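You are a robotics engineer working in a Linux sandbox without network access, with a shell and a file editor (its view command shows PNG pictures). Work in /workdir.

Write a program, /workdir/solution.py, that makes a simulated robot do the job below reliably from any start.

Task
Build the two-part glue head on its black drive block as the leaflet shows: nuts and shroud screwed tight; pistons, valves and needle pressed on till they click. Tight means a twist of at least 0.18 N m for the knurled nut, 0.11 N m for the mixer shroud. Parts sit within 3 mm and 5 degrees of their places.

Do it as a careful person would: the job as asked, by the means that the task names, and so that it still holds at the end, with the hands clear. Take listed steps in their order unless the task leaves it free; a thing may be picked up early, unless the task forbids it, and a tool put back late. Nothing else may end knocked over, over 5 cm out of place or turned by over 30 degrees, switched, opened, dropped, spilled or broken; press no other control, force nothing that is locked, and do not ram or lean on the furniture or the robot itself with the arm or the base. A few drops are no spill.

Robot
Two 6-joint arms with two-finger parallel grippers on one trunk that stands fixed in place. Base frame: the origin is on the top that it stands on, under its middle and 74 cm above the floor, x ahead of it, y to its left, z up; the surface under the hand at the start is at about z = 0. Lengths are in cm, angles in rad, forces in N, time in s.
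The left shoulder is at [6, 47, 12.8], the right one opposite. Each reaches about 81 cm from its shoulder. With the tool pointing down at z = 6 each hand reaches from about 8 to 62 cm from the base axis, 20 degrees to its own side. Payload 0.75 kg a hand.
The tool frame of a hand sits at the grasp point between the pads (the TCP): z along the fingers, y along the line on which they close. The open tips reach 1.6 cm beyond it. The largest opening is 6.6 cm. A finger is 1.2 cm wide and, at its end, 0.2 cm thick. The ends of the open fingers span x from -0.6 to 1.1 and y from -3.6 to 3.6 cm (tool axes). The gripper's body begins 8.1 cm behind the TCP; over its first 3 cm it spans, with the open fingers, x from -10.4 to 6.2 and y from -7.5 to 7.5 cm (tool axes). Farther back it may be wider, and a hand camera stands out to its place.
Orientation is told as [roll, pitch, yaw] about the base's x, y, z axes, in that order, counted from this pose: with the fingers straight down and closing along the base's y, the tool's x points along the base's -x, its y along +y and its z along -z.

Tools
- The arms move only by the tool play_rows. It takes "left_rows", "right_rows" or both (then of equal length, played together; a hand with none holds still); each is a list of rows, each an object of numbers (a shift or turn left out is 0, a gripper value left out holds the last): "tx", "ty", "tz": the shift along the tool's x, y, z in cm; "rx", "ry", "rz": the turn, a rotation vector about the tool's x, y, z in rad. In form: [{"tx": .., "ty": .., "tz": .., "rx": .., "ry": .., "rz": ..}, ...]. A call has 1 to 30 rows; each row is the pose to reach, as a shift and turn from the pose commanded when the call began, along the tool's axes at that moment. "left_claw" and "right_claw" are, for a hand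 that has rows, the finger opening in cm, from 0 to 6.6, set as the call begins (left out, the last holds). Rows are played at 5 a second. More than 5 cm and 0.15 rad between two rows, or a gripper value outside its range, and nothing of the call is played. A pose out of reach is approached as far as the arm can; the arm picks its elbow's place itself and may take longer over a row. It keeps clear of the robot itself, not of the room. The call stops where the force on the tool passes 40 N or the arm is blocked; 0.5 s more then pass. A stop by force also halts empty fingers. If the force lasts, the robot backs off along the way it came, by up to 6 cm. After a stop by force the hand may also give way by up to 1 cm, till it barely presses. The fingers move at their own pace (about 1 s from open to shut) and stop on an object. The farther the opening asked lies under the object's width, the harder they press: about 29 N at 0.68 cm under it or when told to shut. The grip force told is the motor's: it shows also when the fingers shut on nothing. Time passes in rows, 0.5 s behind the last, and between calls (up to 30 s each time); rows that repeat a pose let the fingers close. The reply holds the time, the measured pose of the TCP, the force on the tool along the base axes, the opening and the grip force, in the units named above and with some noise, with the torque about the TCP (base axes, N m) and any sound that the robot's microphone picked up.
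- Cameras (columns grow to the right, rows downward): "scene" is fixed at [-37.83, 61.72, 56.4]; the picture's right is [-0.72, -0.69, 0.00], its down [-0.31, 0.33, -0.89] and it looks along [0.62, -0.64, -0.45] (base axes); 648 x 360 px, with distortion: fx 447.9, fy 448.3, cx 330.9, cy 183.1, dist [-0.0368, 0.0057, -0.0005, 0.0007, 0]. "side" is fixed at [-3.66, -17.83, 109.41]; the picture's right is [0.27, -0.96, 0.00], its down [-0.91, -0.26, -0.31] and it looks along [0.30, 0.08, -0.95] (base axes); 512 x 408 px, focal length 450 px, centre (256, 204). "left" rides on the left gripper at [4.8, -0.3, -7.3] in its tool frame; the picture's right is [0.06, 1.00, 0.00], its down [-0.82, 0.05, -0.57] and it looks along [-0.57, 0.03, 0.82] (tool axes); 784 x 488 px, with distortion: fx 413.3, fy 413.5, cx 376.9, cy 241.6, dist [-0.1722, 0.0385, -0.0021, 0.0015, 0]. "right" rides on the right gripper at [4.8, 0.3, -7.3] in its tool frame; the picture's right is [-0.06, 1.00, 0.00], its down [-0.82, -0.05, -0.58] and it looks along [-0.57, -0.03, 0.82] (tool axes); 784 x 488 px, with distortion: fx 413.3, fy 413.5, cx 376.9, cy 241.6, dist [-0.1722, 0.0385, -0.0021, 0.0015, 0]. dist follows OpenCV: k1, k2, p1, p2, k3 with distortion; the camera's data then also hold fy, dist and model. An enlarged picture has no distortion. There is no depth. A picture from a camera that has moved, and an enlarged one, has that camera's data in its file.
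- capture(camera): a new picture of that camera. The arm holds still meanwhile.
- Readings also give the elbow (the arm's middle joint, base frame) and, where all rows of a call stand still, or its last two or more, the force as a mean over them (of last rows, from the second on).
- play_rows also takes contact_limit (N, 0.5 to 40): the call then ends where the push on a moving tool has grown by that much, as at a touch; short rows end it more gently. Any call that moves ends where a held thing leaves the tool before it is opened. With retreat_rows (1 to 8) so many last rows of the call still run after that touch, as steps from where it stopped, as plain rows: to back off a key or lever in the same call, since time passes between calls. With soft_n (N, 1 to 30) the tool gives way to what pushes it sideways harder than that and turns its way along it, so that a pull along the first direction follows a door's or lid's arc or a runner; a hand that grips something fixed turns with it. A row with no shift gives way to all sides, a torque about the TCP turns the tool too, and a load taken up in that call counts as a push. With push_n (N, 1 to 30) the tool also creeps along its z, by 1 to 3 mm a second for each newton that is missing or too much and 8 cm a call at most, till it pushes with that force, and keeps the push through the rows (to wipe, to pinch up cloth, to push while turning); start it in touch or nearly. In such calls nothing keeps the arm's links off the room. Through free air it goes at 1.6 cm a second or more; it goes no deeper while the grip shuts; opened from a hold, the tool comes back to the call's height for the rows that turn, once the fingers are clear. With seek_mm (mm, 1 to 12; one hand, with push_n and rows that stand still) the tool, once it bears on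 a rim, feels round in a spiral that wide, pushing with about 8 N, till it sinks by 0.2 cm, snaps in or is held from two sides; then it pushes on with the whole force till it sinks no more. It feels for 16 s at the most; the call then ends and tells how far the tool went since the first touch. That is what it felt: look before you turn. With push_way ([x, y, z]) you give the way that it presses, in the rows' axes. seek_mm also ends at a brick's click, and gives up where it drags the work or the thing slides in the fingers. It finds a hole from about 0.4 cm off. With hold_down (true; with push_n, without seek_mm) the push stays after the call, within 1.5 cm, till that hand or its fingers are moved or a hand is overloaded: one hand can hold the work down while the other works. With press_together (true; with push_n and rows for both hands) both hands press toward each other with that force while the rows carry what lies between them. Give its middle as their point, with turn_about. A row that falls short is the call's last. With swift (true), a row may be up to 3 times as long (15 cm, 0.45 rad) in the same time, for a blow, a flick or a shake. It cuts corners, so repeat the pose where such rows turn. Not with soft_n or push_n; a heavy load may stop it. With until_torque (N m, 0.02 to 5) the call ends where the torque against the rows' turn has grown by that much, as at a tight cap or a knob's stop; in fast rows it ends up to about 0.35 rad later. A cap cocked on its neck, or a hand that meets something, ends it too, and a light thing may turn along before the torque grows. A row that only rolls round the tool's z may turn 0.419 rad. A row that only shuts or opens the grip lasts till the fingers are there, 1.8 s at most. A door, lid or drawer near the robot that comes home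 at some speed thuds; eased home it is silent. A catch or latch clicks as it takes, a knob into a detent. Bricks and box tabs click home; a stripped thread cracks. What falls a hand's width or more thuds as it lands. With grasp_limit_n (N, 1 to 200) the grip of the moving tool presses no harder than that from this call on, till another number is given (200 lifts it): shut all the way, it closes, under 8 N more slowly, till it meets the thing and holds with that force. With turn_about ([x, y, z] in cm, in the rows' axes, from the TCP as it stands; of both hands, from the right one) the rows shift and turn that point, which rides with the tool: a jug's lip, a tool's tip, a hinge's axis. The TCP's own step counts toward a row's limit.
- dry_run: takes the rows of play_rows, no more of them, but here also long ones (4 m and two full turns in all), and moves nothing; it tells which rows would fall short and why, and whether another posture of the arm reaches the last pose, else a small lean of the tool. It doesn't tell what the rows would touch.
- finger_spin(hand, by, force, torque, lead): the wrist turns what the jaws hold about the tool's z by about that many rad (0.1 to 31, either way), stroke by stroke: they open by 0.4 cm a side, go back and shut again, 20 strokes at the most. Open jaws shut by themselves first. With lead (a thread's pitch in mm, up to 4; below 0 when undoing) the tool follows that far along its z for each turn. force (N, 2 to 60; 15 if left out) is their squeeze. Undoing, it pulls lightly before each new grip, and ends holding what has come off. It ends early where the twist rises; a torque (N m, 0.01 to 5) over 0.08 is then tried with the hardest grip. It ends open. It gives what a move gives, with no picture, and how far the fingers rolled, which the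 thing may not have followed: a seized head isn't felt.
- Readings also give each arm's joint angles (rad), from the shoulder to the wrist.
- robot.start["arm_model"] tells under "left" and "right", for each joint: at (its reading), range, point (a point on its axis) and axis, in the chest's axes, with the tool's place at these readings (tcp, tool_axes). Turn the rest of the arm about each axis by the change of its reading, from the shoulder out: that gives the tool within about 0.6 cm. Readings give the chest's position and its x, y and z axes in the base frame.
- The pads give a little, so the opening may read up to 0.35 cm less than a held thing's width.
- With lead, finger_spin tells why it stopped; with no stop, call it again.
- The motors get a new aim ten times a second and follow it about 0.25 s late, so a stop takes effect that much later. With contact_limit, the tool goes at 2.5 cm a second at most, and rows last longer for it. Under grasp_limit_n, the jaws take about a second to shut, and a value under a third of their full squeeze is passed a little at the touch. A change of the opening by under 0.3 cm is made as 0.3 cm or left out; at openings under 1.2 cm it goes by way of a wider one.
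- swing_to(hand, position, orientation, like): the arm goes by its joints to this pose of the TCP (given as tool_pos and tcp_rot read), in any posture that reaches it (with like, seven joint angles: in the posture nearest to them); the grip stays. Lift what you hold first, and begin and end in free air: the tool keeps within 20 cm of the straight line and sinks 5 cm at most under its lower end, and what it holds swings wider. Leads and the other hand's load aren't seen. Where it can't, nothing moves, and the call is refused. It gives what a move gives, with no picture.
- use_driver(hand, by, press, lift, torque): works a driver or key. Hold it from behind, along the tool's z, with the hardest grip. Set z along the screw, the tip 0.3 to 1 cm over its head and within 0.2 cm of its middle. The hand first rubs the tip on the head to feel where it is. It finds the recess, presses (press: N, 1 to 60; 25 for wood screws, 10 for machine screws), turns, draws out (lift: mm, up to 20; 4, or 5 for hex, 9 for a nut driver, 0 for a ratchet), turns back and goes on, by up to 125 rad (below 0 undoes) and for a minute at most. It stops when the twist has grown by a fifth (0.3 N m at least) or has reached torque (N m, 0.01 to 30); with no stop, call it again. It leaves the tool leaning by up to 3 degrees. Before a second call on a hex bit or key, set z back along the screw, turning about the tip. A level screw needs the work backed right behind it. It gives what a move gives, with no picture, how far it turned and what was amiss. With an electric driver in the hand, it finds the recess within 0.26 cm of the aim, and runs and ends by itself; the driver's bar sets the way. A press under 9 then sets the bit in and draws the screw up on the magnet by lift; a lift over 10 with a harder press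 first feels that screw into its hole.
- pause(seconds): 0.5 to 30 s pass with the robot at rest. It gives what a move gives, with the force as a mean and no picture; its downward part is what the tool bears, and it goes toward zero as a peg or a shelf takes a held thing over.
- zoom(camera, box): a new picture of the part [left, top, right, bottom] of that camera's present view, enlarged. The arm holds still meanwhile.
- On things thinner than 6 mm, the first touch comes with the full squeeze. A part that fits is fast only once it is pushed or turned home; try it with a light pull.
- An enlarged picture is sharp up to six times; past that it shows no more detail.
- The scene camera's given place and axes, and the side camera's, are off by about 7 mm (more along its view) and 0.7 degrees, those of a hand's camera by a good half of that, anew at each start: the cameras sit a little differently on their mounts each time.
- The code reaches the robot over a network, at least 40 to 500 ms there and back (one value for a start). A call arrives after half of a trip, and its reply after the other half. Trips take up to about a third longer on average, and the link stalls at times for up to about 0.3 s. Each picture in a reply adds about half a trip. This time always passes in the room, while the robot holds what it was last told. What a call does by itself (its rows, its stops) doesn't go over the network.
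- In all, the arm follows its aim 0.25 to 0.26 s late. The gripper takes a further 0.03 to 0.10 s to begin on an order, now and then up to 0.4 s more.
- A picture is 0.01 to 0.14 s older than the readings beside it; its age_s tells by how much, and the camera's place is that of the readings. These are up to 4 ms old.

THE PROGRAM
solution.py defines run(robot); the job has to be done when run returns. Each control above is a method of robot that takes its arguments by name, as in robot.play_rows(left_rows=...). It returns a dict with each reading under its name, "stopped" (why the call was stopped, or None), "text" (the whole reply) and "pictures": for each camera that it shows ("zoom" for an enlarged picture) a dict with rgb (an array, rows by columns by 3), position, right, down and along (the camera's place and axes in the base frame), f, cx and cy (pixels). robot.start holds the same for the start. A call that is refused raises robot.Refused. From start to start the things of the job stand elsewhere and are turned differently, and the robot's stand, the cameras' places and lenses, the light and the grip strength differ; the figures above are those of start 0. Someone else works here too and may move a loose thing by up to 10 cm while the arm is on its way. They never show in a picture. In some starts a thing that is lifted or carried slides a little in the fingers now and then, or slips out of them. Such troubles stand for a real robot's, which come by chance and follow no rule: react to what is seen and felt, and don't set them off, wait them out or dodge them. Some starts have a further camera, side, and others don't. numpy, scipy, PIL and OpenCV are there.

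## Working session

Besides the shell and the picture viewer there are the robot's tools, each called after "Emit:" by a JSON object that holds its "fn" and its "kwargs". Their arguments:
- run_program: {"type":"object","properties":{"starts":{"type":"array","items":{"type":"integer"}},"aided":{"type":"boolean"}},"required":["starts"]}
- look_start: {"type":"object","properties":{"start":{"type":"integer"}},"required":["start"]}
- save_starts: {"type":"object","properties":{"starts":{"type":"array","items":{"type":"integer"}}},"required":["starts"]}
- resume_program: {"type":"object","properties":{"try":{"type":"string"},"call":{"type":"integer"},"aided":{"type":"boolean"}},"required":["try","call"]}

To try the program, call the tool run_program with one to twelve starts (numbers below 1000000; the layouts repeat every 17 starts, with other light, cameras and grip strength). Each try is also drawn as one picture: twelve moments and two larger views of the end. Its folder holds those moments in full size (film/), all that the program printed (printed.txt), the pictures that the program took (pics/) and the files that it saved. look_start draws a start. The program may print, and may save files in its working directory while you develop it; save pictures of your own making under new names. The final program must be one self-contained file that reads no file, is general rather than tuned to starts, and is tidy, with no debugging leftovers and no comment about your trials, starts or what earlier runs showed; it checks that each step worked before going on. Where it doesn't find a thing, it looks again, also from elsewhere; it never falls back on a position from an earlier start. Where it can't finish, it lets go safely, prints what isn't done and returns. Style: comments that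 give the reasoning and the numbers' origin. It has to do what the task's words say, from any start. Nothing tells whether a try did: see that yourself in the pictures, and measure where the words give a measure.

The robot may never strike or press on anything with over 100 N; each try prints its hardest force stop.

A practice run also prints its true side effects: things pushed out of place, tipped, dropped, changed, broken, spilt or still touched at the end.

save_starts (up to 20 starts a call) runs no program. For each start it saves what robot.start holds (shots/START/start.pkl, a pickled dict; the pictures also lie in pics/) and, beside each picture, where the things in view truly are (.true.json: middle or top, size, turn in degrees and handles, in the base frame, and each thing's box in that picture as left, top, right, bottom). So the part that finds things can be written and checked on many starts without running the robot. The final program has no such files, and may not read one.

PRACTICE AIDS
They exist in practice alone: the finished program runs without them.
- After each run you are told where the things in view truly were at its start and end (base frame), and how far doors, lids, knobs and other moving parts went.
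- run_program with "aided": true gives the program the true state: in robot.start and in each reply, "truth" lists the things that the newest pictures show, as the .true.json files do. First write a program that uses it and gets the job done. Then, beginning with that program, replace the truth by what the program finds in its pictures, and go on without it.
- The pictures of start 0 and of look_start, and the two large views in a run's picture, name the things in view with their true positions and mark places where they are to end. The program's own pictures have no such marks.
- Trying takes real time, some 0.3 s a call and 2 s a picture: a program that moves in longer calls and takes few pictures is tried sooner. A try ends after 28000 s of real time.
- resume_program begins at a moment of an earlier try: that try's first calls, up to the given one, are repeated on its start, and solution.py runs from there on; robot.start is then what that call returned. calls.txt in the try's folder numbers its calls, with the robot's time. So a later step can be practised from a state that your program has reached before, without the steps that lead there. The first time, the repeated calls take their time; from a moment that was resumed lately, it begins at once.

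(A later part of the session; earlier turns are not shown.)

```bash
cd /workdir && cat src/00_head.py src/30_things.py src/55_fit.py
```

```text
"""Builds the two-part glue head on its drive block.

Lengths are in cm, angles in rad, forces in N.  A pose is a 4x4 matrix.
"""
import functools
import itertools

import cv2
import numpy as np
from scipy.optimize import least_squares, lsq_linear
from scipy.sparse.csgraph import dijkstra
from scipy.spatial.transform import Rotation

X, Y, Z = np.eye(3)
CHANCE = np.random.default_rng(0)   # makes a second attempt differ from the first


class Trouble(Exception):
    """A step did not work out; the caller decides whether to try again."""
# ---------------------------------------------------------------- the things
# Sizes were measured from close pictures.  Each part has its origin under its middle and its z axis
# pointing up as it is built in.  The block and the manifold have their long side along y.

MAT, PALE, DARK, BLUE, RED, ORANGE, YELLOW, GREEN, UNKNOWN = range(9)


def circle(centre, r):
    """Samples round a level circle: their places, the step from one to the next, and the way outward."""
    count = 32 if r > .5 else 12
    out = about(2, (np.arange(count) + .5) * 2 * np.pi / count)[:, :, 0]
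    return centre + r * out, np.cross(Z, out) * 2 * np.pi * r / count, out


def rectangle(centre, u, v):
    """The same for the rectangle with the half sides u and v, leaving out its corners."""
    sides = []
    for across, along in (u, v), (-u, v), (v, u), (-v, u):
        length = np.linalg.norm(along)
        share = np.linspace(-1, 1, min(4 + int(4 * length), 40))[:, None] * max(1 - .5 / length, .7)
        sides.append(np.broadcast_arrays(centre + across + share * along, (share[1] - share[0]) * along, unit(across)))
    return np.concatenate(sides, axis=1)


def edge(samples, below, above):
    """Edge samples with the normals of the two faces that meet there, each given as (outward, upward)."""
    points, steps, out = samples
    return np.stack([points, steps, below[0] * out + below[1] * Z, above[0] * out + above[1] * Z], 1)


def hole(x, y, z, r, facing=1):
    return edge(circle([x, y, z], r), (0, facing), (0, facing))


def flat_edge(samples, normal):
    """Edge samples of something printed on a flat face."""
    return np.stack(np.broadcast_arrays(*samples[:2], normal, normal), 1)


def bands(r, *heights):
    return [edge(circle(Z * z, r), (1, 0), (1, 0)) for z in heights]


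class Kind:
    """A shape, made of lathed bodies (x, y, [(radius, z), ...]) and boxes (half x, half y, z0, z1, chamfer).

    paint: from the bottom up, (up to this z, its colours, colours that it may also show).
    labels: the square letters A (centre, normal, half side); each has a B across the middle.
    hold, width: the height at which the fingers take it, and its width there.
    lying: on its side, the height of its middle and how far its top end points down.
    fussy: how much it minds being pressed home by a leaning hand.
    flips: whether it can come to stand upside down, and is then the wrong way up.
    """

    def __init__(self, name, lathes=(), boxes=(), paint=(), marks=(), labels=(), hold=0., width=0., lying=None,
                 fussy=0., flips=False):
        self.name, self.boxes, self.paint, self.hold, self.width = name, boxes, paint, hold, width
        self.fussy, self.flips = fussy, flips
        self.lying_height, self.slant = lying or (width / 2, 0.)
        self.lathes = [(np.array([x, y, 0.]), np.array(profile, float)) for x, y, profile in lathes]
        # For collisions everything is a prism: centre, half sizes, radius of its upright edges.
        self.prisms = [([0, 0, (z0 + z1) / 2], [hx, hy, (z1 - z0) / 2], 0) for hx, hy, z0, z1, _ in boxes]
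        edges, cones = list(marks), []
        for hx, hy, z0, z1, c in boxes:
            edges += [edge(rectangle(Z * z, X * (hx - less), Y * (hy - less)), *faces) for z, less, faces in (
                (z0, 0, [(0, -1), (1, 0)]), (z1 - c, 0, [(1, 0), (.7, .7)]), (z1, c, [(.7, .7), (0, 1)]))]
        for centre, profile in self.lathes:
            normals = unit(np.diff(np.r_[profile[:1] * [0, 1], profile, profile[-1:] * [0, 1]], axis=0)[:, ::-1] * [1, -1])
            edges += [edge(circle(centre + Z * z, r), *normals[i:i + 2]) for i, (r, z) in enumerate(profile)]
            for (r0, z0), (r1, z1) in zip(profile, profile[1:]):
                if z1 - z0 > .25:
                    r = max(r0, r1)
                    self.prisms.append((centre + Z * (z0 + z1) / 2, [r, r, (z1 - z0) / 2], r))
                    cones.append([*centre[:2], r0, z0, r1, z1])
        self.labels = []
        for centre, normal, half in labels:
            for sign in 1, -1:
                frame = rectangle(np.array(centre) * [1, sign, 1], Y * half, np.cross(normal, Y) * half)
                edges.append(flat_edge(frame, normal))
                self.labels.append((frame[0] - .25 * half * frame[2], normal, sign))
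        self.rims, self.cones = np.concatenate(edges), np.reshape(cones, (-1, 6))
        self.foot = 2 * max(self.prisms[0][1][:2])
        self.height = max(centre[2] + half[2] for centre, half, _ in self.prisms)
        self.radius = np.linalg.norm(self.rims[:, 0] - Z * self.height / 2, axis=1).max()

    def balls(self):
        """Balls (x, y, z, radius) that roughly fill it, for while it is carried."""
        balls = []
        for centre, half, _ in self.prisms:
            r = min(half[:2])
            for y in np.linspace(r - half[1], half[1] - r, 1 + int(2 * (half[1] - r) / 1.5)):
                for z in np.linspace(-1, 1, 3) * max(half[2] - .7 * r, 0):
                    balls.append([centre[0], centre[1] + y, centre[2] + z, min(r, half[2] + .3 * r)])
        return np.unique(balls, axis=0)

    def edges(self, eye):
        """Edge samples that face the eye: places, steps, and weights, which are halved inside the outline."""
        facing = np.einsum('ik,ijk->ij', unit(eye - self.rims[:, 0]), self.rims[:, 2:])
        seen = facing.max(1) > .12
        found = [(self.rims[seen, 0], self.rims[seen, 1], np.where(facing[seen].min(1) < 0, 1, .5))]
        for x, y, r0, z0, r1, z1 in self.cones:   # the two lines along which the eye grazes a cone
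            cosine = (r0 + (r1 - r0) * (eye[2] - z0) / (z1 - z0)) / np.hypot(eye[0] - x, eye[1] - y)
            count = 3 + int(3 * (z1 - z0))
            for sign in (1, -1) * int(abs(cosine) < 1):
                out = about(2, np.arctan2(eye[1] - y, eye[0] - x) + sign * np.arccos(cosine))[:, 0]
                step = (out * (r1 - r0) + Z * (z1 - z0)) / count
                found.append(([x, y, z0] + out * r0 + np.outer(np.arange(count) + .5, step),
                              np.tile(step, (count, 1)), np.ones(count)))
        return [np.concatenate(column) for column in zip(*found)]

    def hides(self, eye, points):
        """Which points it hides from the eye; its own surface doesn't count."""
        ray = points - eye
        ray[np.abs(ray) < 1e-9] = 1e-9
        x, y, r0, z0, r1, z1 = self.cones.T[:, :, None]
        ends = (np.array([z0 + .01, z1 - .01]) - eye[2]) / ray[:, 2]
        first, last = np.maximum(ends.min(0), 0), np.minimum(ends.max(0), 1)
        nearest = ((x - eye[0]) * ray[:, 0] + (y - eye[1]) * ray[:, 1]) / (ray[:, :2] ** 2).sum(1)
        at = eye + np.array([first, last, np.clip(nearest, first, last)])[..., None] * ray
        within = np.hypot(at[..., 0] - x, at[..., 1] - y) < r0 + (r1 - r0) * (at[..., 2] - z0) / (z1 - z0) - .03
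        hidden = (within & (first < last)).any((0, 1))
        for hx, hy, z0, z1, c in self.boxes:
            c = c / 2 + .03
            ends = (np.array([[[c - hx, c - hy, z0 + .01]], [[hx - c, hy - c, z1 - c]]]) - eye) / ray
            hidden |= np.maximum(ends.min(0).max(1), 0) < np.minimum(ends.max(0).min(1), 1)
        return hidden


def turned(name, profile, **more):
    return Kind(name, [(0, 0, profile)], **more)


def barrel(name, r, colour):
    return turned(name, [(r, 0), (r, 4.94), (r - .06, 5)], paint=[(5, [colour], [DARK])], hold=3.5, width=2 * r,
                  marks=bands(r, .7, 4.4) + [hole(0, 0, 5, r - .26), hole(0, 0, 0, r - .26, -1)])


def piston(name, r, bore):
    return turned(name, [(r, 0), (r, 1.62), (r - .18, 1.8)], paint=[(1.8, [PALE], [DARK])], hold=1., width=2 * r,
                  marks=bands(r, .39, .59, 1.19, 1.4) + [hole(0, 0, 0, bore, -1)], flips=True)


TIE_ROD = [(.6, 3.4), (.6, 8.4), (.4, 8.4), (.4, 9.9), (.29, 9.9), (.29, 11.5), (.2, 11.6)]
BLOCK = Kind('drive block',
             [(0, 6.4, TIE_ROD), (0, -6.4, TIE_ROD),
              (0, 2.1, [(.75, 3.4), (.75, 4.6), (.35, 4.6), (.35, 5.48), (.23, 5.6)]),
              (0, -2.1, [(.65, 3.4), (.65, 4.6), (.25, 4.6), (.25, 5.48), (.13, 5.6)])],
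             [(4.2, 9.4, 0, .8, .1), (2.5, 7.6, .8, 3.4, .15)],
             paint=[(.9, [PALE], [DARK]), (3.5, [DARK], []), (12, [PALE, DARK], [MAT])], hold=3.2,
             marks=[hole(x, y, 1.03, .17) for x in (-3.4, 3.4) for y in (-8.6, 8.6)], labels=[([-2.5, 2, 2], -X, .65)])
LARGE_PISTON, SMALL_PISTON = piston('large piston', 1.36, .37), piston('small piston', .96, .27)
RESIN_BARREL, HARDENER_BARREL = barrel('resin barrel', 1.8, BLUE), barrel('hardener barrel', 1.4, RED)
MANIFOLD = Kind('manifold', [(0, 0, [(1.28, 2.5), (1.28, 4.23), (.89, 4.23), (.89, 5.06), (.4, 5.06), (.4, 5.85), (.25, 6)])],
                [(2, 7.6, .5, 2.5, .08)], paint=[(6, [PALE], [DARK, BLUE, RED])], hold=1.5, width=4.,
                marks=[hole(0, sign * y, 2.5, r) for y, r in ((2.9, .81), (6.4, .43)) for sign in (1, -1)],
                labels=[([-1.2, 4.5, 2.5], Z, .5), ([-2, 2.1, 1.47], -X, .7)])
NUT = turned('knurled nut', [(.74, 0), (.74, .88), (1.25, .88), (1.25, 2.06)], paint=[(2.1, [YELLOW], [DARK, ORANGE])],
             marks=[hole(0, 0, 2.06, .32), hole(0, 0, 0, .32, -1)], hold=1.5, width=2.5, lying=(1.05, -.5),
             flips=True)
VALVE = turned('check valve', [(.6, 0), (.68, .08), (.68, 1.85), (.75, 1.85), (.75, 2.8), (.7, 2.86)],
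               paint=[(1.85, [PALE, DARK], [MAT]), (2.9, [ORANGE], [RED, YELLOW, DARK])],
               marks=bands(.68, .28, .44, .72, .88) + [hole(0, 0, 2.86, .29)], hold=2.4, width=1.5, lying=(.73, -.038),
               fussy=14., flips=True)
MIXER = turned('mixer tube', [(.86, 0), (.86, 1.02), (.52, 1.64), (.52, 5.78), (.44, 5.92), (.27, 5.92), (.27, 6.7)],
               paint=[(6.7, [PALE], [DARK, GREEN])], hold=3.6, width=1.04, lying=(.7, .071))
SHROUD = turned('mixer shroud', [(1.34, 0), (1.34, 2.4), (1.06, 2.4), (1.06, 5.6)], paint=[(5.6, [DARK], [PALE])],
                marks=[hole(0, 0, 5.6, .61), hole(0, 0, 0, 1.14, -1)], hold=3.9, width=2.12, lying=(1.3, .087),
                flips=True)
NEEDLE = turned('dosing needle', [(.6, 0), (.6, 1.29), (.2, 1.74), (.06, 1.74), (.06, 2.7)],
                paint=[(1.74, [GREEN], [DARK]), (2.7, [PALE], [MAT, DARK])], hold=.75, width=1.2)
PEG_BOARD = Kind('peg board', boxes=[(2.8, 8.5, 0, .75, .08)], paint=[(2, [PALE], [DARK])], hold=.6)
# Its pegs hardly show, but are in the way.
PEG_BOARD.prisms += [([0, y, 1.2], [r, r, .5], r) for y, r in ((0, .95), (5.6, .35), (-5.6, .35))]
# The leaflet's frame lies in its sheet: origin in the middle of its lower edge, z up the slope.
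LEAFLET = Kind('leaflet', boxes=[(.2, 21, 0, 32.3, 0)], paint=[(33, [PALE], range(DARK, UNKNOWN))], hold=2.,
               marks=[flat_edge(rectangle([-.2, 0, 16.15], Y * 21, Z * 16.15), -X)], lying=(13.24, -.96))
# The robot refuses to come within 1 cm of its own post, or nearer than this to its shoulders.
POST = turned('post', [(5.9, 0), (5.9, 5.6), (3.6, 5.6), (3.6, 14)])
STAND = turned('stand of an arm', [(10.5, 0), (10.5, 1.5), (6, 1.5), (6, 6), (8.2, 6), (8.2, 18)])


class Thing:
    def __init__(self, kind, where, margin=.25):
        self.kind, self.pose = kind, where
        self.margin = margin   # how far off its place may be, sideways
        self.home = False      # whether it is built in for good
        self.turned = 0.       # how far it has been screwed
        self.troubles = 0      # how often the present work on it has gone wrong
        self.pushes = 0        # how often it has been pushed since it was put in

    @property
    def middle(self):
        return carry(self.pose, Z * self.kind.height / 2)


STANDING, LYING, UPSIDE_DOWN = range(3)


def resting(kind, place, heading, attitude):
    """The pose of a thing that rests on the table with its middle over a place."""
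    R = about(2, heading) @ about(1, (0, np.pi / 2 + kind.slant, np.pi)[attitude])
    return pose(np.r_[place, kind.lying_height if attitude == LYING else kind.height / 2] - R[:, 2] * kind.height / 2, R)


def is_lying(where):
    return abs(where[2, 2]) < .85
# ---------------------------------------------------------------- measuring a thing

class Fit:
    """Lays a thing's edges onto those in the pictures.

    The thing may shift along, and turn about, the axes of `frame`; `play` is how far it is expected to,
    for each of the six.  Gives the pose, the share of its edges that were found (quality), how much
    of them was in view (amount), and how well the six are then known (information).
    """

    def __init__(self, thing, views, frame, play, others=(), starts=16):
        self.thing, self.frame, self.play = thing, frame, np.array(play, float)
        self.pose, self.quality, self.amount, self.information = thing.pose, 0., 0., np.zeros((6, 6))
        self.others = [other for other in others if other is not thing]
        u = np.random.default_rng(0).normal(size=(starts, 6)) * (np.arange(starts) > 0)[:, None]
        at = np.zeros(6)
        # Edges draw the model from ever less far.  The first round is run from many places at once.
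        for reach, shares in (2.8, (.45, .35, .25, .18, .12, .08, .05, 0)), (.4, (.1, .05, 0, 0)), (0, (0, 0, 0)):
            seen = [found for view in views for found in self.sample(view, at, reach)]
            if not seen:
                return
            J, weight, offsets, strength = (np.concatenate(column) for column in zip(*seen))
            for share in shares:
                blur = np.hypot(share * np.linalg.norm(J, axis=1), 1.)
                apart = offsets - ((u - at) @ J.T)[..., None]
                pull = strength * np.exp(-.5 * (apart / blur[:, None]) ** 2)
                total = pull.sum(2)
                trust = weight / (total + .15) / blur ** 2
                information = np.einsum('si,ij,ik->sjk', trust * total, J, J, optimize=True)
                u = u + np.linalg.solve(information + np.eye(6), ((trust * (pull * apart).sum(2)) @ J - u)[..., None])[..., 0]
            found = np.minimum(total, 1) @ weight
            best = np.argmax(found - .25 * (u ** 2).sum(1))
            at, u = u[best], u[[best]]
        self.pose, self.amount, self.quality = self.moved(at), weight.sum(), found[0] / weight.sum()
        self.motion, self.information = at * self.play, information[0] / np.outer(self.play, self.play)

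    def moved(self, u):
        step = u * self.play
        return self.frame @ pose(step[..., :3], turn(step[..., 3:])) @ inverse(self.frame) @ self.thing.pose

    def sample(self, view, u, reach):
        """For the edge samples that a view shows: how they move with u, their weights, and the edges near."""
        T, eye, kind = self.moved(u), view.pose[:3, 3], self.thing.kind
        points, steps, weight = kind.edges(carry(inverse(T), eye))
        seen = np.flatnonzero(view.shows(carry(T, points)))
        for other in [Thing(kind, T)] + self.others:
            sight = unit(carry(T, Z * kind.height / 2) - eye)
            if len(seen) and np.linalg.norm(np.cross(other.middle - eye, sight)) < kind.radius + other.kind.radius:
                to_other = inverse(other.pose)
                seen = seen[~other.kind.hides(carry(to_other, eye), carry(to_other @ T, points[seen]))]
        if len(seen) < 5:
            return []
        points, steps, weight = points[seen], steps[seen], weight[seen]
        pixels = view.pixels(carry(T, points))
        along = (view.pixels(carry(T, points + steps * .1)) - pixels) * 10
        normals = unit(along[:, ::-1] * [1, -1])
        J = ((view.pixels(carry(self.moved(u + .01 * np.eye(6)), points)) - pixels) * normals).sum(2).T * 100
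        # Samples less than 8 pixels apart tell much the same.
        weight = weight * np.minimum(np.linalg.norm(along, axis=1) / 8, 1)
        return [(J, weight, *view.edge_peaks(pixels, normals, int(min(reach * np.linalg.norm(J, axis=1).max(), 45)) + 4))]
```

```bash
cd /workdir && cat src/56_find.py src/60_cell.py
```

```text
# ---------------------------------------------------------------- finding a thing

@functools.lru_cache(maxsize=None)
def template(kind, attitude):
    """Points by turns just under a resting thing's top and on the table round it, and what each colour counts there.

    Gives the thing's pose too; its hold lies over the origin.
    """
    rest = resting(kind, [0, 0], 0, attitude)
    rest = shifted(rest, carry(rest, Z * kind.hold) * [-1, -1, 0])
    solid, rims = Room([Thing(kind, rest, 0)]), carry(rest, kind.rims[:, 0])
    random = np.random.default_rng(0)
    inside = random.uniform(rims.min(0), rims.max(0), (20000, 3))
    inside = inside[(solid.distance(inside) < -.12) & (solid.distance(inside + .45 * Z) > -.12)]
    ground = random.uniform(rims.min(0) - 2, rims.max(0) + 2, (6000, 3)) * [1, 1, 0]
    off = solid.distance(ground[:, None] + np.outer(np.linspace(0, min(rims[:, 2].max(), 5), 15), Z)).min(1)
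    ground = ground[np.abs(off - .4 - .03 * kind.radius) < .15]
    ground = ground[~kind.hides(carry(inverse(rest), 500 * Z), carry(inverse(rest), ground))]
    points = np.stack([some[scattered(some, 32, some.mean(0)[None])] for some in (inside, ground)], 1).reshape(-1, 3)
    counts = np.zeros((len(points), UNKNOWN + 1), np.float32)
    for row, height in zip(counts[::2], carry(inverse(rest), points[::2])[:, 2]):
        _, own, allowed = next(coat for coat in kind.paint if height <= coat[0])
        row[:UNKNOWN], row[list(allowed)], row[own] = -1, .3, 1
    counts[1::2, MAT] = 1
    counts[1::2, [BLUE] + [colour for _, own, _ in kind.paint for colour in own]] = -1   # blue: it is on a bin
    return rest, points.astype(np.float32), counts


def colour_scores(kind, attitude, places, views, colours, count):
    """How well the colours in the views fit the template's first points at each of these level poses."""
    _, points, counts = template(kind, attitude)
    points = carry(places, points[:count])
    total, known = np.zeros((2, len(places)))
    for view, image in zip(views, colours):
        near = (np.abs(view.pixels(points[:, 0]) - view.centre) < view.centre + 15 * kind.radius).all(1)
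        seen = pick(image, view.pixels(points[near]), UNKNOWN)
        total[near] += counts[np.arange(count), seen].sum(1)
        known[near] += (seen != UNKNOWN).sum(1)
    return total / (known + count)


def floor_under(places, known):
    """The height of the table, or of the flat top of a known thing, at these places.  NaN inside the leaflet."""
    heights = np.zeros(len(places))
    for thing in known:
        if thing.kind is LEAFLET:   # it is folded like a tent, with a floor
            x, y, _ = carry(inverse(pose(thing.pose[:3, 3], about(2, heading_of(thing.pose[:3, 2])))), places).T
            heights[(x > 0) & (np.abs(y) < 22)] = np.nan
        elif thing.pose[2, 2] > .99:
            local = np.abs(carry(inverse(thing.pose), places * [1, 1, 0]))
            for hx, hy, _, top, _ in thing.kind.boxes:
                heights = np.maximum(heights, (local[:, 0] < hx) * (local[:, 1] < hy) * (top + thing.pose[2, 3]))
    return heights


def guesses(kind, attitude, views, colours, known, count, raised=False, table=0.):
    """The resting poses that fit the colours best, no two alike: on the table, or raised on a known thing."""
    rest, points, _ = template(kind, attitude)
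    step, hold = max(.3, .06 * kind.radius), carry(rest, Z * kind.hold)
    cells = np.mgrid[-3:52:step, -52:52:step, :1].reshape(3, -1).T
    cells[:, 2] = floor_under(cells, known)
    cells = cells[cells[:, 2] > 0 if raised else cells[:, 2] == 0] + Z * table
    # Only where the hold shows about its own colour in most views is it worth trying the whole template.
    own = next(coat for coat in kind.paint if kind.hold <= coat[0])[1]
    votes = np.zeros(len(cells))
    for view, image in zip(views, colours):
        size = int(max(kind.width, .5) * .6 * view.focal[0] / view.pose[2, 3]) | 1
        vote = np.where(cv2.dilate(np.isin(image, own).astype(np.uint8), np.ones((size, size))), 2, image == UNKNOWN)
        votes += pick(vote.astype(np.uint8), view.pixels((cells + hold).astype(np.float32)), 1) - 1.
    cells = cells[np.argsort(-votes)[:min((votes > 0).sum(), 4000)]]
    cells = cells[Room(known).distance(cells + hold) > 0]
    turns = min(int(5 * np.hypot(*points[:, :2].T).max() / step), 72) if attitude == LYING or kind.boxes else 1
    if not len(cells):
        return []
    places = pose(cells[:, None], about(2, np.arange(turns) * 2 * np.pi / turns)).reshape(-1, 4, 4).astype(np.float32)
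    for tried, kept in (12, 8000), (32, 1000), (64, 1000):   # more and more points on fewer and fewer places
        scores = np.concatenate([colour_scores(kind, attitude, part, views, colours, tried)
                                 for part in np.array_split(places, 1 + len(places) * tried // 100000)])
        best = np.argsort(-scores)[:kept]
        places = places[best]
    places, found = places[scores[best] > .6 * scores.max()].astype(float), []
    while len(places) and len(found) < count:
        found.append(places[0] @ rest)
        apart = np.linalg.norm(carry(places, points[:12]) - carry(places[0], points[:12]), axis=2).max(1)
        places = places[apart > .6 + .2 * kind.radius]
    return found


def lettering(thing, views):
    """From 1 if the views show the blue A and the red B where the pose has them, to -1 if swapped."""
    votes = [0]
    for view in views:
        for points, normal, sign in thing.kind.labels:
            points = carry(thing.pose, points)
            if unit(view.pose[:3, 3] - points[0]) @ thing.pose[:3, :3] @ normal > .25:
                seen = pick(view.unexplained([]), view.pixels(points), UNKNOWN)
                votes += list(sign * ((seen == BLUE) * 1. - (seen == RED))[seen != UNKNOWN])
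    return np.mean(votes)


def settle(thing, views, known, doubt=.3):
    """Fits a thing that rests on something, and is known to about `doubt` cm."""
    kind = thing.kind
    heading = min(1.5 * doubt / kind.radius, .3)
    if is_lying(thing.pose) and kind is not LEAFLET:   # it may lie with one end on something
        frame = pose(thing.middle, about(2, np.arctan2(thing.pose[1, 2], thing.pose[0, 2])))
        return Fit(thing, views, frame, [doubt, doubt, .12, 1e-3, .05, heading], known)
    return Fit(thing, views, pose(thing.middle), [doubt, doubt, .04, .002, .002, heading if kind.boxes else 1e-3], known)


def likeness(thing, views, colours, raised):
    """How well the colours on a resting thing and round it fit the views: the worse of the two, up to 1.

    Round a thing that is raised on another there is no mat to be seen.
    """
    attitude = LYING if is_lying(thing.pose) else STANDING if thing.pose[2, 2] > 0 else UPSIDE_DOWN
    rest, points, counts = template(thing.kind, attitude)
    axis = 2 if attitude == LYING else 0
    R = about(2, np.arctan2(*thing.pose[1::-1, axis]) - np.arctan2(*rest[1::-1, axis]))
    points = thing.middle + (points - Thing(thing.kind, rest).middle) @ R.T
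    to_thing, total, known = inverse(thing.pose), np.zeros(2), np.zeros(2)
    for view, image in zip(views, colours):
        seen = pick(image, view.pixels(points), UNKNOWN)
        seen[1::2][thing.kind.hides(carry(to_thing, view.pose[:3, 3]), carry(to_thing, points[1::2]))] = UNKNOWN
        total += counts[np.arange(len(points)), seen].reshape(-1, 2).sum(0)
        known += (seen != UNKNOWN).reshape(-1, 2).sum(0)
    return ((total + [0, 1.6 * raised]) / (known + [6, 2])).min()


def own_colour(thing, views, others):
    """The share of an upright thing's top that shows its own colour, as far as nothing hides it."""
    rest, points, counts = template(thing.kind, STANDING)
    points, votes = carry(thing.pose @ inverse(rest), points[::2]), [0]
    for view in views:
        seen = pick(view.unexplained([]), view.pixels(points), UNKNOWN)
        for other in others:
            seen[other.kind.hides(*(carry(inverse(other.pose), at) for at in (view.pose[:3, 3], points)))] = UNKNOWN
        votes += list((counts[::2][np.arange(len(points)), seen] == 1)[seen != UNKNOWN])
    return np.mean(votes)


def find(kind, views, known, attitudes=(STANDING, LYING)):
    """Fits of the places at which a thing of this kind may be, each with a score, the best first."""
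    colours, fits = [view.unexplained(known) for view in views], []
    for attitude, raised in itertools.product(attitudes, (False, True)):
        for where in guesses(kind, attitude, views, colours, known, 2 if raised else 4, raised):
            fit = settle(Thing(kind, where), views, known, .15 + .04 * kind.radius)
            found = Thing(kind, fit.pose)
            fit.colour = likeness(found, views, colours, raised)
            fit.score = .5 * (fit.colour + lettering(found, views)) + fit.quality - .08 * (attitude == UPSIDE_DOWN)
            fits.append(fit)
    return sorted(fits, key=lambda fit: -fit.score)
# ---------------------------------------------------------------- the work cell

def slab(x0, x1, top):
    return Thing(Kind('slab', boxes=[((x1 - x0) / 2, 60, 0, top, 0)]), pose([(x0 + x1) / 2, 0, 0]))


# Until things are found the hands stay above whatever may be there: the tie rods are 11.6 cm high, the
# leaflet at the back 26.5.
UNSEEN = [slab(0, 56, 13), slab(43, 70, 27)]
# Big and gaudy things are looked for first, so that they can't be taken for the small and pale ones.
TO_FIND = [LEAFLET, PEG_BOARD, MANIFOLD, RESIN_BARREL, HARDENER_BARREL, NUT, NUT, VALVE, VALVE, SHROUD,
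           LARGE_PISTON, MIXER, SMALL_PISTON, NEEDLE]
# Seen from 37 cm, these spots cover one arm's half of the table about twice over.
SURVEY_SPOTS = np.array([[40, 11, 0], [24, 11, 0], [8, 11, 0], [8, 34, 0], [24, 34, 0], [40, 34, 0.]])
# A right fit finds over half of a thing's edges and has a score near 1; wrong ones stay well under that.
GOOD_FIT, LIKELY, SURE = .45, .75, .95


class Cell:
    """The two arms, and what is known of the things on the table."""

    def __init__(self, robot):
        self.robot, self.block = robot, None
        self.arms = [Arm(robot, side) for side in ('left', 'right')]
        self.things = [Thing(POST, pose())] + [Thing(STAND, pose([6, y, 0])) for y in (47, -47)]
        self.surveyed = False

    def known(self, *without):
        return [thing for thing in self.things if thing not in without]

    def room(self, *without, also=()):
        """Bins and boxes may stand from 26 cm behind the block on, though not where a part lies."""
        if not self.surveyed:
            return Room(self.known(*without) + UNSEEN)
        front = max([self.block.pose[0, 3] + 25.5] + [thing.middle[0] + 3 for thing in self.things if thing.kind.width])
        return Room([*self.known(*without), *also, slab(front, 70, 9)])

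    def travel(self, arm, goal, opening=OPEN, holding=None):
        """Takes a hand to a posture.  holding: the part in its fingers, and the part's pose in the tool's frame."""
        if joint_room(goal) < -.03:
            raise Trouble('out of reach')
        if holding:
            part, held = holding
            balls = part.kind.balls()
            path = self.room(part).route(arm, goal, arm.opening, np.c_[carry(held, balls[:, :3]), balls[:, 3]])
        else:
            path = self.room().route(arm, goal, max(opening, arm.opening))
        if not arm.follow(path, claw=None if holding else opening):
            raise Trouble('the hand was stopped on its way')

    def park(self, *arms):
        """Takes hands aside, out of the other one's way and sight."""
        for arm in arms:
            aside = pose([30, -42 * arm.chain.mirror, 28], TOOL_DOWN)
            if np.linalg.norm(gap(aside, arm.tool())[:3]) > 8:
                self.travel(arm, arm.solve(aside), arm.claw)

    def other(self, arm):
        return self.arms[arm is self.arms[0]]

    def picture(self, arm):
        view = View(arm, self.robot.capture(camera=arm.side)['pictures'][arm.side])
        log('picture', arm, view)  # DEV
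        arm.q = view.q
        return view

    def look_from(self, arm, posture):
        self.park(self.other(arm))
        self.travel(arm, posture)
        return self.picture(arm)

    def look_at(self, target, distances, arms=None, whim=0.):
        """A picture from nearly above a place, with little travel.  With whim, from another side each time."""
        room, choices = Room(self.things + UNSEEN), []
        for farther in 0, 8, 16:
            for arm in arms or self.arms:
                postures = viewpoints(arm, room, target, np.add(distances, farther), .5 + farther / 40)
                steep = -(arm.tool(postures) @ arm.mount)[:, 2, 2]
                costs = np.linalg.norm((postures - arm.q) * JOINT_LEVERS, axis=1) / 30 - 6 * steep
                choices += [(cost + whim * CHANCE.random(), arm, q) for cost, q in zip(costs, postures)]
            if choices:
                return self.look_from(*min(choices, key=lambda choice: choice[0])[1:])
        raise Trouble('no hand can look at that place')

    def spot_block(self, view):
        """Fits the block in a picture from an arm whose errors aren't known, so that the table seems off by 3 cm."""
        colours = [view.unexplained([])]
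        fits = [Fit(Thing(BLOCK, where), [view], pose(carry(where, 2 * Z), view.pose[:3, :3]),
                    [.4, .4, 1.5, .05, .05, .05], starts=32)
                for table in (0, -3, 3) for where in guesses(BLOCK, STANDING, [view], colours, [], 4, table=table)
                if where[0, 0] > 0]   # it is bolted down with its letters towards the robot
        if fits:
            best = max(fits, key=lambda fit: fit.quality * fit.amount ** .5)
            return Fit(Thing(BLOCK, best.pose), [view], view.pose, [.2, .2, .5, .005, .005, .01])

    def calibrate_arm(self, arm, sightings):
        """Looks at the block from afar, then from postures as unlike as can be.  Gives the views and their fits."""
        for attempt in range(5):
            view = self.look_at(np.array([22., 0, 3]), (38, 44), [arm], whim=attempt)
            fit = self.spot_block(view)
            log('first', fit)  # DEV
            if not fit or fit.quality < GOOD_FIT + .05 or fit.amount < 100:
                continue
            level = pose(fit.pose[:3, 3] * [1, 1, 0], about(2, turn_of(fit.pose)[2]))
            block = fit.thing = self.block or Thing(BLOCK, level)
            own = [(view, fit)]
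            calibrate(sightings + own)
            postures = viewpoints(arm, self.room(), carry(block.pose, 4 * Z), (20, 28), .9)
            weights = np.array([3, 2, 2, 1, 1, .6])
            postures = list(postures[scattered(postures * weights, 6, [arm.q * weights])])
            while postures:
                view = self.look_from(arm, postures.pop(np.abs(np.array(postures) - arm.q).max(1).argmin()))
                fit = Fit(block, [view], view.pose, np.repeat([1.2, .05], 3) / (1 + len(own)), starts=48)
                log('cal', fit)  # DEV
                if fit.quality > GOOD_FIT:
                    own.append((view, fit))
                    calibrate(sightings + own)
            if len(own) > 4:
                self.block = block
                return own
        raise Trouble('the drive block was not found')

    def recalibrate(self, views, landmarks):
        """Calibrates the arms anew with every good sighting of these level things."""
        sightings = []
        for view in views:
            view.place()
            for thing in landmarks:
                fit = Fit(thing, [view], view.pose, [.2, .2, .2, .005, .005, .005], self.things, starts=8)
                if fit.amount > .6 * thing.kind.radius + 6 and fit.quality > GOOD_FIT + .03:
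                    sightings.append((view, fit))
        misfits = calibrate(sightings)
        log('recal', misfits)  # DEV
        for view in views:
            view.place()

    def search(self, kind, views, spots, attitudes, known):
        """Finds a thing in the views.  Takes a close look where in doubt, and looks at the spots if it is not there."""
        spots, examined = list(spots), []
        while True:
            fits = find(kind, views, known, attitudes) if views else []
            log('find', kind, fits)  # DEV
            rivals = [fit for fit in fits if fit.score > max(fits[0].score - .15, LIKELY - .2)]
            places = [Thing(kind, fit.pose).middle for fit in rivals]
            clear = rivals and rivals[0].score > SURE and np.ptp(places, axis=0).max() < 2
            doubtful = [place for place in places if all(np.linalg.norm(place - other) > 4 for other in examined)]
            if doubtful and not clear and kind.radius < 8.5 and len(examined) < 6:
                examined.append(doubtful[0])
                views.append(self.look_at(doubtful[0], (19, 24)))
            elif rivals and rivals[0].score > LIKELY:
                return rivals[0].pose
            elif spots:
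                views.append(self.look_at(spots.pop(0), (30, 38), whim=2.))
            else:
                return None

    def survey(self):
        """Calibrates the arms, and finds the block, the parts and what stands in the way."""
        sightings, views = [], []
        for arm in self.arms:
            sightings += self.calibrate_arm(arm, sightings)
            views += [self.look_at(spot * [1, -arm.chain.mirror, 1], (34, 40), [arm]) for spot in SURVEY_SPOTS]
        self.things.append(self.block)
        close = [view for view, _ in sightings]
        self.recalibrate(close + views, [self.block])
        for kind in TO_FIND:
            attitudes = [LYING] if kind is LEAFLET else [STANDING] if kind is PEG_BOARD else [STANDING, LYING]
            where = self.search(kind, views, self.everywhere() * (kind is not PEG_BOARD), attitudes, self.things)
            if where is not None:
                self.things.append(Thing(kind, where, 1. if kind is LEAFLET else .25))
            elif kind is not PEG_BOARD:
                raise Trouble(f'the {kind.name} was not found')
        # Things that stand on the table tie the calibration down far from the block.
        loose = [thing for thing in self.things if thing.kind in TO_FIND]
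        landmarks = [thing for thing in loose if thing.pose[2, 2] > .99 and thing.pose[2, 3] < .3]
        for thing in landmarks:
            thing.pose = pose(thing.pose[:3, 3] * [1, 1, 0], about(2, turn_of(thing.pose)[2]))
        self.recalibrate(close + views, [self.block] + landmarks)
        for thing in loose:
            if thing not in landmarks:
                thing.pose = settle(thing, views, self.things, .15).pose
        self.surveyed = True

    def everywhere(self, near=np.zeros(3)):
        """The spots that cover the table, the nearest first."""
        return sorted(np.r_[SURVEY_SPOTS, SURVEY_SPOTS * [1, -1, 1]], key=lambda spot: np.linalg.norm(spot - near))

    def find_again(self, part, near):
        """Finds a part that was moved or has fallen, and is likely to be near a place."""
        around = near * [1, 1, 0] + np.array([[0, 0, 0], [6, 6, 0], [6, -6, 0], [-6, -6, 0], [-6, 6, 0]])
        where = self.search(part.kind, [], list(around) + self.everywhere(near),
                            [STANDING, LYING] + [UPSIDE_DOWN] * part.kind.flips, self.known(part))
        if where is None:
            raise Trouble(f'the {part.kind.name} is lost')
        part.pose = where
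```

```bash
cd /workdir && cat src/20_arm.py src/35_room.py
```

```text
# ---------------------------------------------------------------- one arm

OPEN, TCP = 6.6, np.zeros(3)
TOUCH = 3.   # N: in free air the hand never seems to bear down this hard
ROW_KEYS = ('tx', 'ty', 'tz', 'rx', 'ry', 'rz')
# N m per rad by which each joint gives way, as the force readings show it.
STIFFNESS = np.array([43., 265, 227, 78, 37, 10.4])


def gap(a, b):
    """Shift and turn, in base axes, from the pose b to the pose a."""
    return np.r_[a[:3, 3] - b[:3, 3], turn_of(a @ inverse(b))]


class Arm:
    """Moves one arm to true tool poses, in spite of its sag, friction and joint offsets."""

    def __init__(self, robot, side):
        self.robot, self.side = robot, side
        self.chain = self.true = Chain(side)   # as the robot takes the arm to be, and as it is
        self.slack = np.zeros(6)     # where each joint stands in its friction band, -1 to 1
        self.bias = np.zeros(6)      # lead of the commanded pose that the model doesn't explain
        # The camera in the tool's frame: as its pictures tell it, and as it truly sits.
        self.told_mount = self.mount = pose([4.79, .28 * self.chain.mirror, -7.31], about(2, .06 * self.chain.mirror)
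                                            @ about(1, -.613) @ about(2, np.pi / 2))
        self.claw = OPEN
        self.clicked = False         # whether a part has been heard to snap home
        self.read(robot.start)
        self.aim = self.aim_for(self.q)   # the commanded pose, to which rows are relative

    def read(self, reply):
        def value(name):
            return np.array(reply[f'{self.side}_{name}'], float)
        q = np.delete(value('joint angles'), 2)   # the third reading is no joint of this arm
        told = pose(value('tool_pos'), Rotation.from_euler('xyz', value('tcp_rot')).as_matrix() @ TOOL_DOWN)
        # The angles come in steps of 1.5 mrad, the position to 0.1 mm: use both.
        weight = np.repeat([100., 1000.], 3)
        self.q = q + np.linalg.lstsq(np.r_[self.chain.jacobian(q) * weight[:, None], np.eye(6) * 1600],
                                     np.r_[gap(told, self.chain.tool(q)) * weight, np.zeros(6)], rcond=None)[0]
        self.opening, self.force, self.torque = float(value('opening')), value('contact_force'), value('torque')
        self.reply = reply
        self.clicked |= any(sound in str(reply.get('heard')) for sound in ('snap', 'click'))

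    def tool(self, q=None):
        """The true tool pose, now or at the motor angles q."""
        return self.true.tool(self.q if q is None else q)

    def solve(self, T):
        return self.true.solve(T)

    def drag(self, q):
        """Each joint's sag, and half the width of its friction band.

        Measured by moving to and fro in free air: the sag goes with the moment of the arm's weight,
        and so does the shoulder's friction.
        """
        elbow, wrist, T = self.chain.links(q + np.r_[np.zeros((1, 6)), 1e-4 * np.eye(6)])
        height = elbow[:, 2] + .3 * wrist[:, 2] + 1.2 * T[:, 2, 3]
        moment = (height[1:] - height[0]) / 1e-2
        return .021 * moment, np.array([1.6, 3 + 11 * abs(moment[1]), 6.5, 3.2, 3.6, 1.8]) / 1000

    def aim_for(self, q, slack=0.):
        """The pose to command so that the motors come to the angles q."""
        sag, friction = self.drag(q)
        T = self.chain.tool(q + sag + slack * friction)
        return pose(T[:3, 3] + self.bias[:3], turn(self.bias[3:]) @ T[:3, :3])

    def play(self, aims, claw=None, **options):
        """Plays commanded poses as rows, 30 to a call.  Tells whether all of them were played."""
        rows, last = [], self.aim
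        for aim in aims:   # rows may be 5 cm and 0.15 rad long
            step = gap(aim, last)
            count = int(max(np.linalg.norm(step[:3]) / 4.8, np.linalg.norm(step[3:]) / .145)) + 1
            rows += [pose(last[:3, 3] + step[:3] * k / count, turn(step[3:] * k / count) @ last[:3, :3])
                     for k in range(1, count + 1)]
            last = aim
        for part in np.array_split(np.array(rows), -(-len(rows) // 30)):
            steps = inverse(self.aim) @ part
            arguments = {f'{self.side}_rows': [dict(zip(ROW_KEYS, map(float, row)))
                                               for row in np.c_[steps[:, :3, 3], turn_of(steps)]]}
            if claw is not None:
                self.claw = arguments[f'{self.side}_claw'] = float(np.clip(claw, 0, OPEN))
            self.read(self.robot.play_rows(**arguments, **options))
            self.aim, claw = part[-1], None
            if self.reply.get('stopped') or 'out of reach' in self.reply['text']:
                self.rebase()
                return False
        return True

    def rebase(self):
        """After a stop the robot commands the pose that it measures."""
        self.slack, self.bias = np.zeros(6), np.zeros(6)
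        self.aim = self.chain.tool(self.q)

    def follow(self, postures, pace=3.5, claw=None, free=True, **options):
        """Moves along a joint path in rows of about `pace` cm.  Tells whether it got to the end.

        The aim leads each joint by its sag and friction.  In free air, what is then left between
        aim and reading is kept as the bias for the next move.
        """
        aims, slack, q = [], self.slack, self.q
        for goal in postures:
            fine = np.linspace(q, goal, 9)
            T = self.chain.tool(fine)
            step = inverse(T[:-1]) @ T[1:]
            count = int(8 * max(np.linalg.norm(step[:, :3, 3], axis=1).max() / pace,
                                np.linalg.norm(turn_of(step), axis=1).max() / .125,
                                np.abs(fine[1] - fine[0]).max() / .16)) + 1
            for row in np.linspace(q, goal, count + 1)[1:]:
                slack = np.clip(slack + (goal - q) / count / .0012, -1, 1)
                aims.append(self.aim_for(row, slack))
            q = goal
        if not self.play(aims, claw, **options):
            return False
        self.slack = slack
        if free and self.bearing() < TOUCH:
            self.bias += gap(self.aim, self.aim_for(self.q, slack))
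        return True

    def line(self, goal, step=1.):
        """Postures along the straight line from the present tool pose to the goal."""
        T = self.tool()
        way = gap(goal, T)
        share = np.linspace(0, 1, int(max(np.linalg.norm(way[:3]) / step, np.linalg.norm(way[3:]) / .1)) + 2)[1:, None]
        postures = self.solve(pose(T[:3, 3] + share * way[:3], turn(share * way[3:]) @ T[:3, :3]))
        if np.isnan(postures).any() or np.abs(np.diff(np.r_[[self.q], postures], axis=0)).max() > 1:
            raise Trouble('a straight move leaves the reach of the arm')
        return postures

    def slide(self, goal, pace=1.5, claw=None, **options):
        """Moves the tool straight to the goal through free air."""
        if not self.follow(self.line(goal, pace * .95), pace, claw, **options):
            raise Trouble('the hand met something')

    def miss(self, goal, point=TCP):
        """How far a point of the tool, and its turn, are from where the goal has them."""
        return gap(goal @ pose(point), self.tool() @ pose(point))

    def nudge(self, goal, point):
        """One small correction that puts sideways accuracy first.

        Turning a big joint round means crossing its whole friction band, which spoils more than it
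        mends; so those only go on the way they last went, and the others make up for them.
        """
        J = self.true.jacobian(self.q)
        J[:3] += np.cross(J[3:].T, self.tool()[:3, :3] @ point).T
        weight = np.diag([50., 50, 10, 150, 150, 150])
        one_way = np.sign(self.slack) * [0, 1, 1, 0, 1, 0]
        step = lsq_linear(np.r_[weight @ J, np.eye(6) * 60], np.r_[weight @ self.miss(goal, point), np.zeros(6)],
                          (np.where(one_way > 0, 0, -np.inf), np.where(one_way < 0, 0, np.inf))).x
        if not self.follow([self.q + step] * 2):
            raise Trouble('the hand met something')

    def creep(self, goal, within, point=TCP):
        """Comes down to the goal in ever smaller steps that each mend the last one's error, or till it touches."""
        miss = self.miss(goal, point)
        if miss[2] > -.9 and np.hypot(*miss[:2]) > .3:
            self.slide(shifted(goal, 1.3 * Z))
        if self.miss(goal, point)[2] < -.9:   # this sets all joints going the way of the descent
            self.slide(shifted(goal, .6 * Z))
        for left in (.35, .12, .04, 0, 0, 0, 0):
            miss = self.miss(goal, point)
            log('creep', self, miss)  # DEV
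            if np.hypot(*miss[:2]) < within and -miss[2] < .1 + within or self.bearing() > TOUCH:
                break
            self.nudge(shifted(goal, Z * np.clip(-miss[2] - .1, 0, left)), point)

    def arrive(self, goal, point=TCP):
        """Creeps to a goal, and starts over from just above it if that ends badly.  Tells whether it is there."""
        for attempt in range(3):
            if attempt or self.miss(goal, point)[2] > .2:
                self.slide(shifted(goal, 1.3 * Z))
            self.creep(shifted(goal, .06 * attempt * Z), .08, point)
            if self.bearing() > TOUCH:
                self.relax()
            miss = self.miss(goal, point)
            if np.hypot(*miss[:2]) < .14 + .05 * attempt and abs(miss[2]) < .22 + .05 * attempt:
                return True
        return False

    def bearing(self):
        """With how many newtons, at the least, the hand bears down on something.

        The force reading is made of the joints' torques, as if it acted at the wrist.  What the shoulder
        gives beyond its own friction (measured while going down in free air) is good to a newton.
        """
        axis = self.chain.jacobian(self.q)[3:, 1]
        lever = np.cross(axis, self.chain.links(self.q)[1] - self.chain.shoulder[:3, 3]) / 100
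        friction = .26 + 61 * abs(self.drag(self.q)[0][1])
        return (lever @ self.force + axis @ self.torque + friction) / min(lever[2], -.2)

    def pushing(self, force, q, point):
        """The pose to command so that a point of the tool, held at the posture q, exerts a force."""
        load = np.r_[force, np.cross(self.tool(q)[:3, :3] @ point, force)]
        bend = self.chain.jacobian(q).T @ load / 100 / STIFFNESS
        return self.aim_for(q + bend, np.clip(bend / .01, -1, 1))

    def ramp(self, aim, rows):
        """Commanded poses that lead evenly from the present one to another."""
        way = gap(aim, self.aim)
        return [pose(self.aim[:3, 3] + way[:3] * k / rows, turn(way[3:] * k / rows) @ self.aim[:3, :3])
                for k in range(1, rows + 1)]

    def press(self, force, goal, point, rows=3):
        """Pushes a point of the tool down with about this force, and steers it over the goal meanwhile."""
        miss = self.miss(goal, point)
        if self.bearing() > TOUCH:   # under load the arm drifts aside, and a thin part would buckle
            self.bias[:2] += np.clip(.7 * miss[:2], -.15, .15)
        aim = self.pushing(-force * Z, self.solve(shifted(goal, -Z * miss[2])), point)
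        self.play(self.ramp(aim, rows) + [aim])

    def relax(self):
        """Takes the strain out of the arm, so that it doesn't jump when the fingers open."""
        self.slack = np.zeros(6)
        self.play(self.ramp(self.aim_for(self.q), 2))

    def roll(self, angle, claw=None, wait=0, **options):
        """Turns the last joint alone, once the fingers have had `wait` rows to move.  Tells if it got there."""
        angles = np.r_[np.zeros(wait), np.linspace(0, angle, 2 + int(abs(angle) / .41))[1:]]
        arguments = {f'{self.side}_rows': [{'rz': float(value)} for value in angles]}
        if claw is not None:
            self.claw = arguments[f'{self.side}_claw'] = float(claw)
        self.read(self.robot.play_rows(**arguments, **options))
        self.aim = self.aim @ pose(rotation=about(2, angle))
        if self.reply.get('stopped'):
            self.rebase()
        return not self.reply.get('stopped')

    def grip(self, claw, rows=1, **options):
        self.play([self.aim] * rows, claw, **options)
# ---------------------------------------------------------------- keeping clear

def finger_balls():
    """One shut finger as balls.  Rows: z, its two edges in x, its inner and outer face in y."""
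    sections = np.array([[1.5, -.35, .85, 0, .2], [.6, -.6, 1.1, .08, .42], [-.5, -.9, 1.3, .2, .8],
                         [-2, -1.5, 1.7, .35, 1.4], [-4, -2.3, 2.3, .55, 2.2], [-7, -2.8, 2.8, .7, 2.7]])[::-1]
    balls = []
    for z in (1.5, 1., .5, 0, -.6, -1.3, -2.2, -3.3, -4.6, -6.2):
        x0, x1, inner, outer = (np.interp(z, sections[:, 0], column) for column in sections.T[1:])
        r = (outer - inner) / 2
        balls += [[x, inner + r, z, r] for x in np.linspace(x0 + r, x1 - r, 3)]
    return np.array(balls)


FINGER = finger_balls()
# The rail of the fingers, the camera on +x, the housing on -x and the wrist, each with 0.4 cm to spare.
HAND_BODY = np.array([[x, y, -9.3, 2.2] for x in (-1, .6) for y in np.linspace(-6.1, 6.1, 6)]
                     + [[4.9, 0, -8.3, 1.7], [3.2, 0, -10.5, 2], [-8.4, 0, -12, 3.7], [-4.4, 0, -12.5, 3.7],
                        [0, 0, -13, 4], [0, 0, -17, 4], [0, 0, -20.5, 4]])


JOINT_LEVERS = np.array([45., 45, 40, 18, 20, 9])   # cm that the hand sweeps per rad of each joint
CRUISING_HEIGHT = 8.   # clears the tallest loose part, wherever someone may have put it


def arm_balls(arm, postures, opening, load):
    """For each posture, the middles of the balls that fill hand, load and forearm; and their radii."""
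    balls = np.concatenate([FINGER, FINGER * [1, -1, 1, 1], HAND_BODY] + [load] * (load is not None))
    spread = np.r_[np.repeat([.5, -.5], len(FINGER)), np.zeros(len(balls) - 2 * len(FINGER))]
    elbow, wrist, T = arm.true.links(np.atleast_2d(postures))
    hand = carry(T, balls[:, :3]) + spread[:, None] * (T[:, :3, 1] * np.reshape(opening, (-1, 1)))[:, None]
    forearm = wrist[:, None] + np.linspace(.15, .9, 5)[:, None] * (elbow - wrist)[:, None]
    return np.concatenate([hand, forearm], 1), np.r_[balls[:, 3], [4] * 5]


class Room:
    """What the arms have to keep clear of: the table and a list of things."""

    def __init__(self, things):
        self.solids = [(inverse(thing.pose @ pose(centre)), np.array(half) - [r, r, 0], r, thing.margin,
                        carry(thing.pose, centre), np.linalg.norm(half))
                       for thing in things for centre, half, r in thing.kind.prisms]

    def distance(self, points, beyond=5.):
        """Distance of points from the nearest thing, exact up to `beyond`."""
        flat = points.reshape(-1, 3).astype(np.float32)
        nearest = np.full(len(flat), beyond, np.float32)
        for to_local, half, r, margin, centre, size in self.solids:
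            reach = size + margin + beyond
            near = np.flatnonzero(np.abs(flat[:, 2] - centre[2]) < reach)
            near = near[np.abs(flat[near, 1] - centre[1]) < reach]
            out = np.abs(carry(to_local, flat[near])) - half
            side = np.hypot(np.maximum(out[:, 0], 0), np.maximum(out[:, 1], 0)) - r - margin
            side += np.minimum(out[:, :2].max(1), 0)
            away = np.hypot(np.maximum(side, 0), np.maximum(out[:, 2], 0)) + np.minimum(np.maximum(side, out[:, 2]), 0)
            nearest[near] = np.minimum(nearest[near], away)
        return nearest.reshape(points.shape[:-1])

    def clearance(self, arm, postures, opening, load=None):
        """For each posture, the least room round hand, forearm and the balls of a load; 3 at most."""
        points, radii = arm_balls(arm, postures, opening, load)
        return np.minimum((np.minimum(self.distance(points, 7.), points[..., 2]) - radii).min(1), 3)

    def route(self, arm, goal, opening, load=None):
        """A joint path from where the arm stands to the goal, by way of a lazily checked road map."""
        ends = np.array([arm.q, goal])
        random = np.random.default_rng(0)

        def lowest(postures):
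            points, radii = arm_balls(arm, postures, opening, load)
            return (points[..., 2] - radii).min(1)

        at_ends, tight, low = arm.tool(ends), self.clearance(arm, ends, opening, load), lowest(ends)

        def passable(a, b):
            q = np.linspace(a, b, 3 + int(np.abs(b - a) @ JOINT_LEVERS / 1.2))
            # The arm cuts corners by up to 2 cm at speed; only near the ends may there be less room.
            from_ends = arm.tool(q)[:, None, :3, 3] - at_ends[:, :3, 3]
            height = np.minimum(low - 1.5 + np.linalg.norm(from_ends[..., :2], axis=2), CRUISING_HEIGHT).min(1)
            room = np.minimum(tight - .25 + .2 * np.linalg.norm(from_ends, axis=2), 2.2).min(1)
            return (lowest(q) > height).all() and (self.clearance(arm, q, opening, load) > room).all()

        if passable(*ends):
            return [goal]
        above = arm.solve(np.array([shifted(T, Z * up) for T in at_ends for up in (2, 5, 9, 14)]))
        nodes = np.r_[ends, above[joint_room(above) > 0]]
        blocked, checked = {(0, 1)}, set()
        for spread in (0, .15, .3, .5):
            if spread:
                near = nodes[random.integers(min(len(nodes), 10), size=(2, 70))]
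                more = near[0] + random.random((70, 1)) ** 2 * (near[1] - near[0]) + random.normal(0, spread, (70, 6))
                more = np.clip(more - [0, spread, 0, 0, 0, 0], JOINT_LOW, JOINT_HIGH)
                nodes = np.r_[nodes, more[self.clearance(arm, more, opening, load) > 2.4][:25]]
            length = np.linalg.norm((nodes[:, None] - nodes) * JOINT_LEVERS, axis=2) + 4
            for _ in range(150):
                for i, j in blocked:
                    length[i, j] = length[j, i] = 0
                before = dijkstra(length, indices=1, return_predecessors=True)[1]
                path = [0]
                while before[path[-1]] >= 0:
                    path.append(before[path[-1]])
                if path[-1] != 1:
                    break
                for leg in zip(path, path[1:]):
                    if leg not in checked and not passable(*nodes[list(leg)]):
                        blocked.add(leg)
                        break
                    checked.add(leg)
                else:
                    return list(nodes[path[1:]])
        raise Trouble('no free way for the arm')
```

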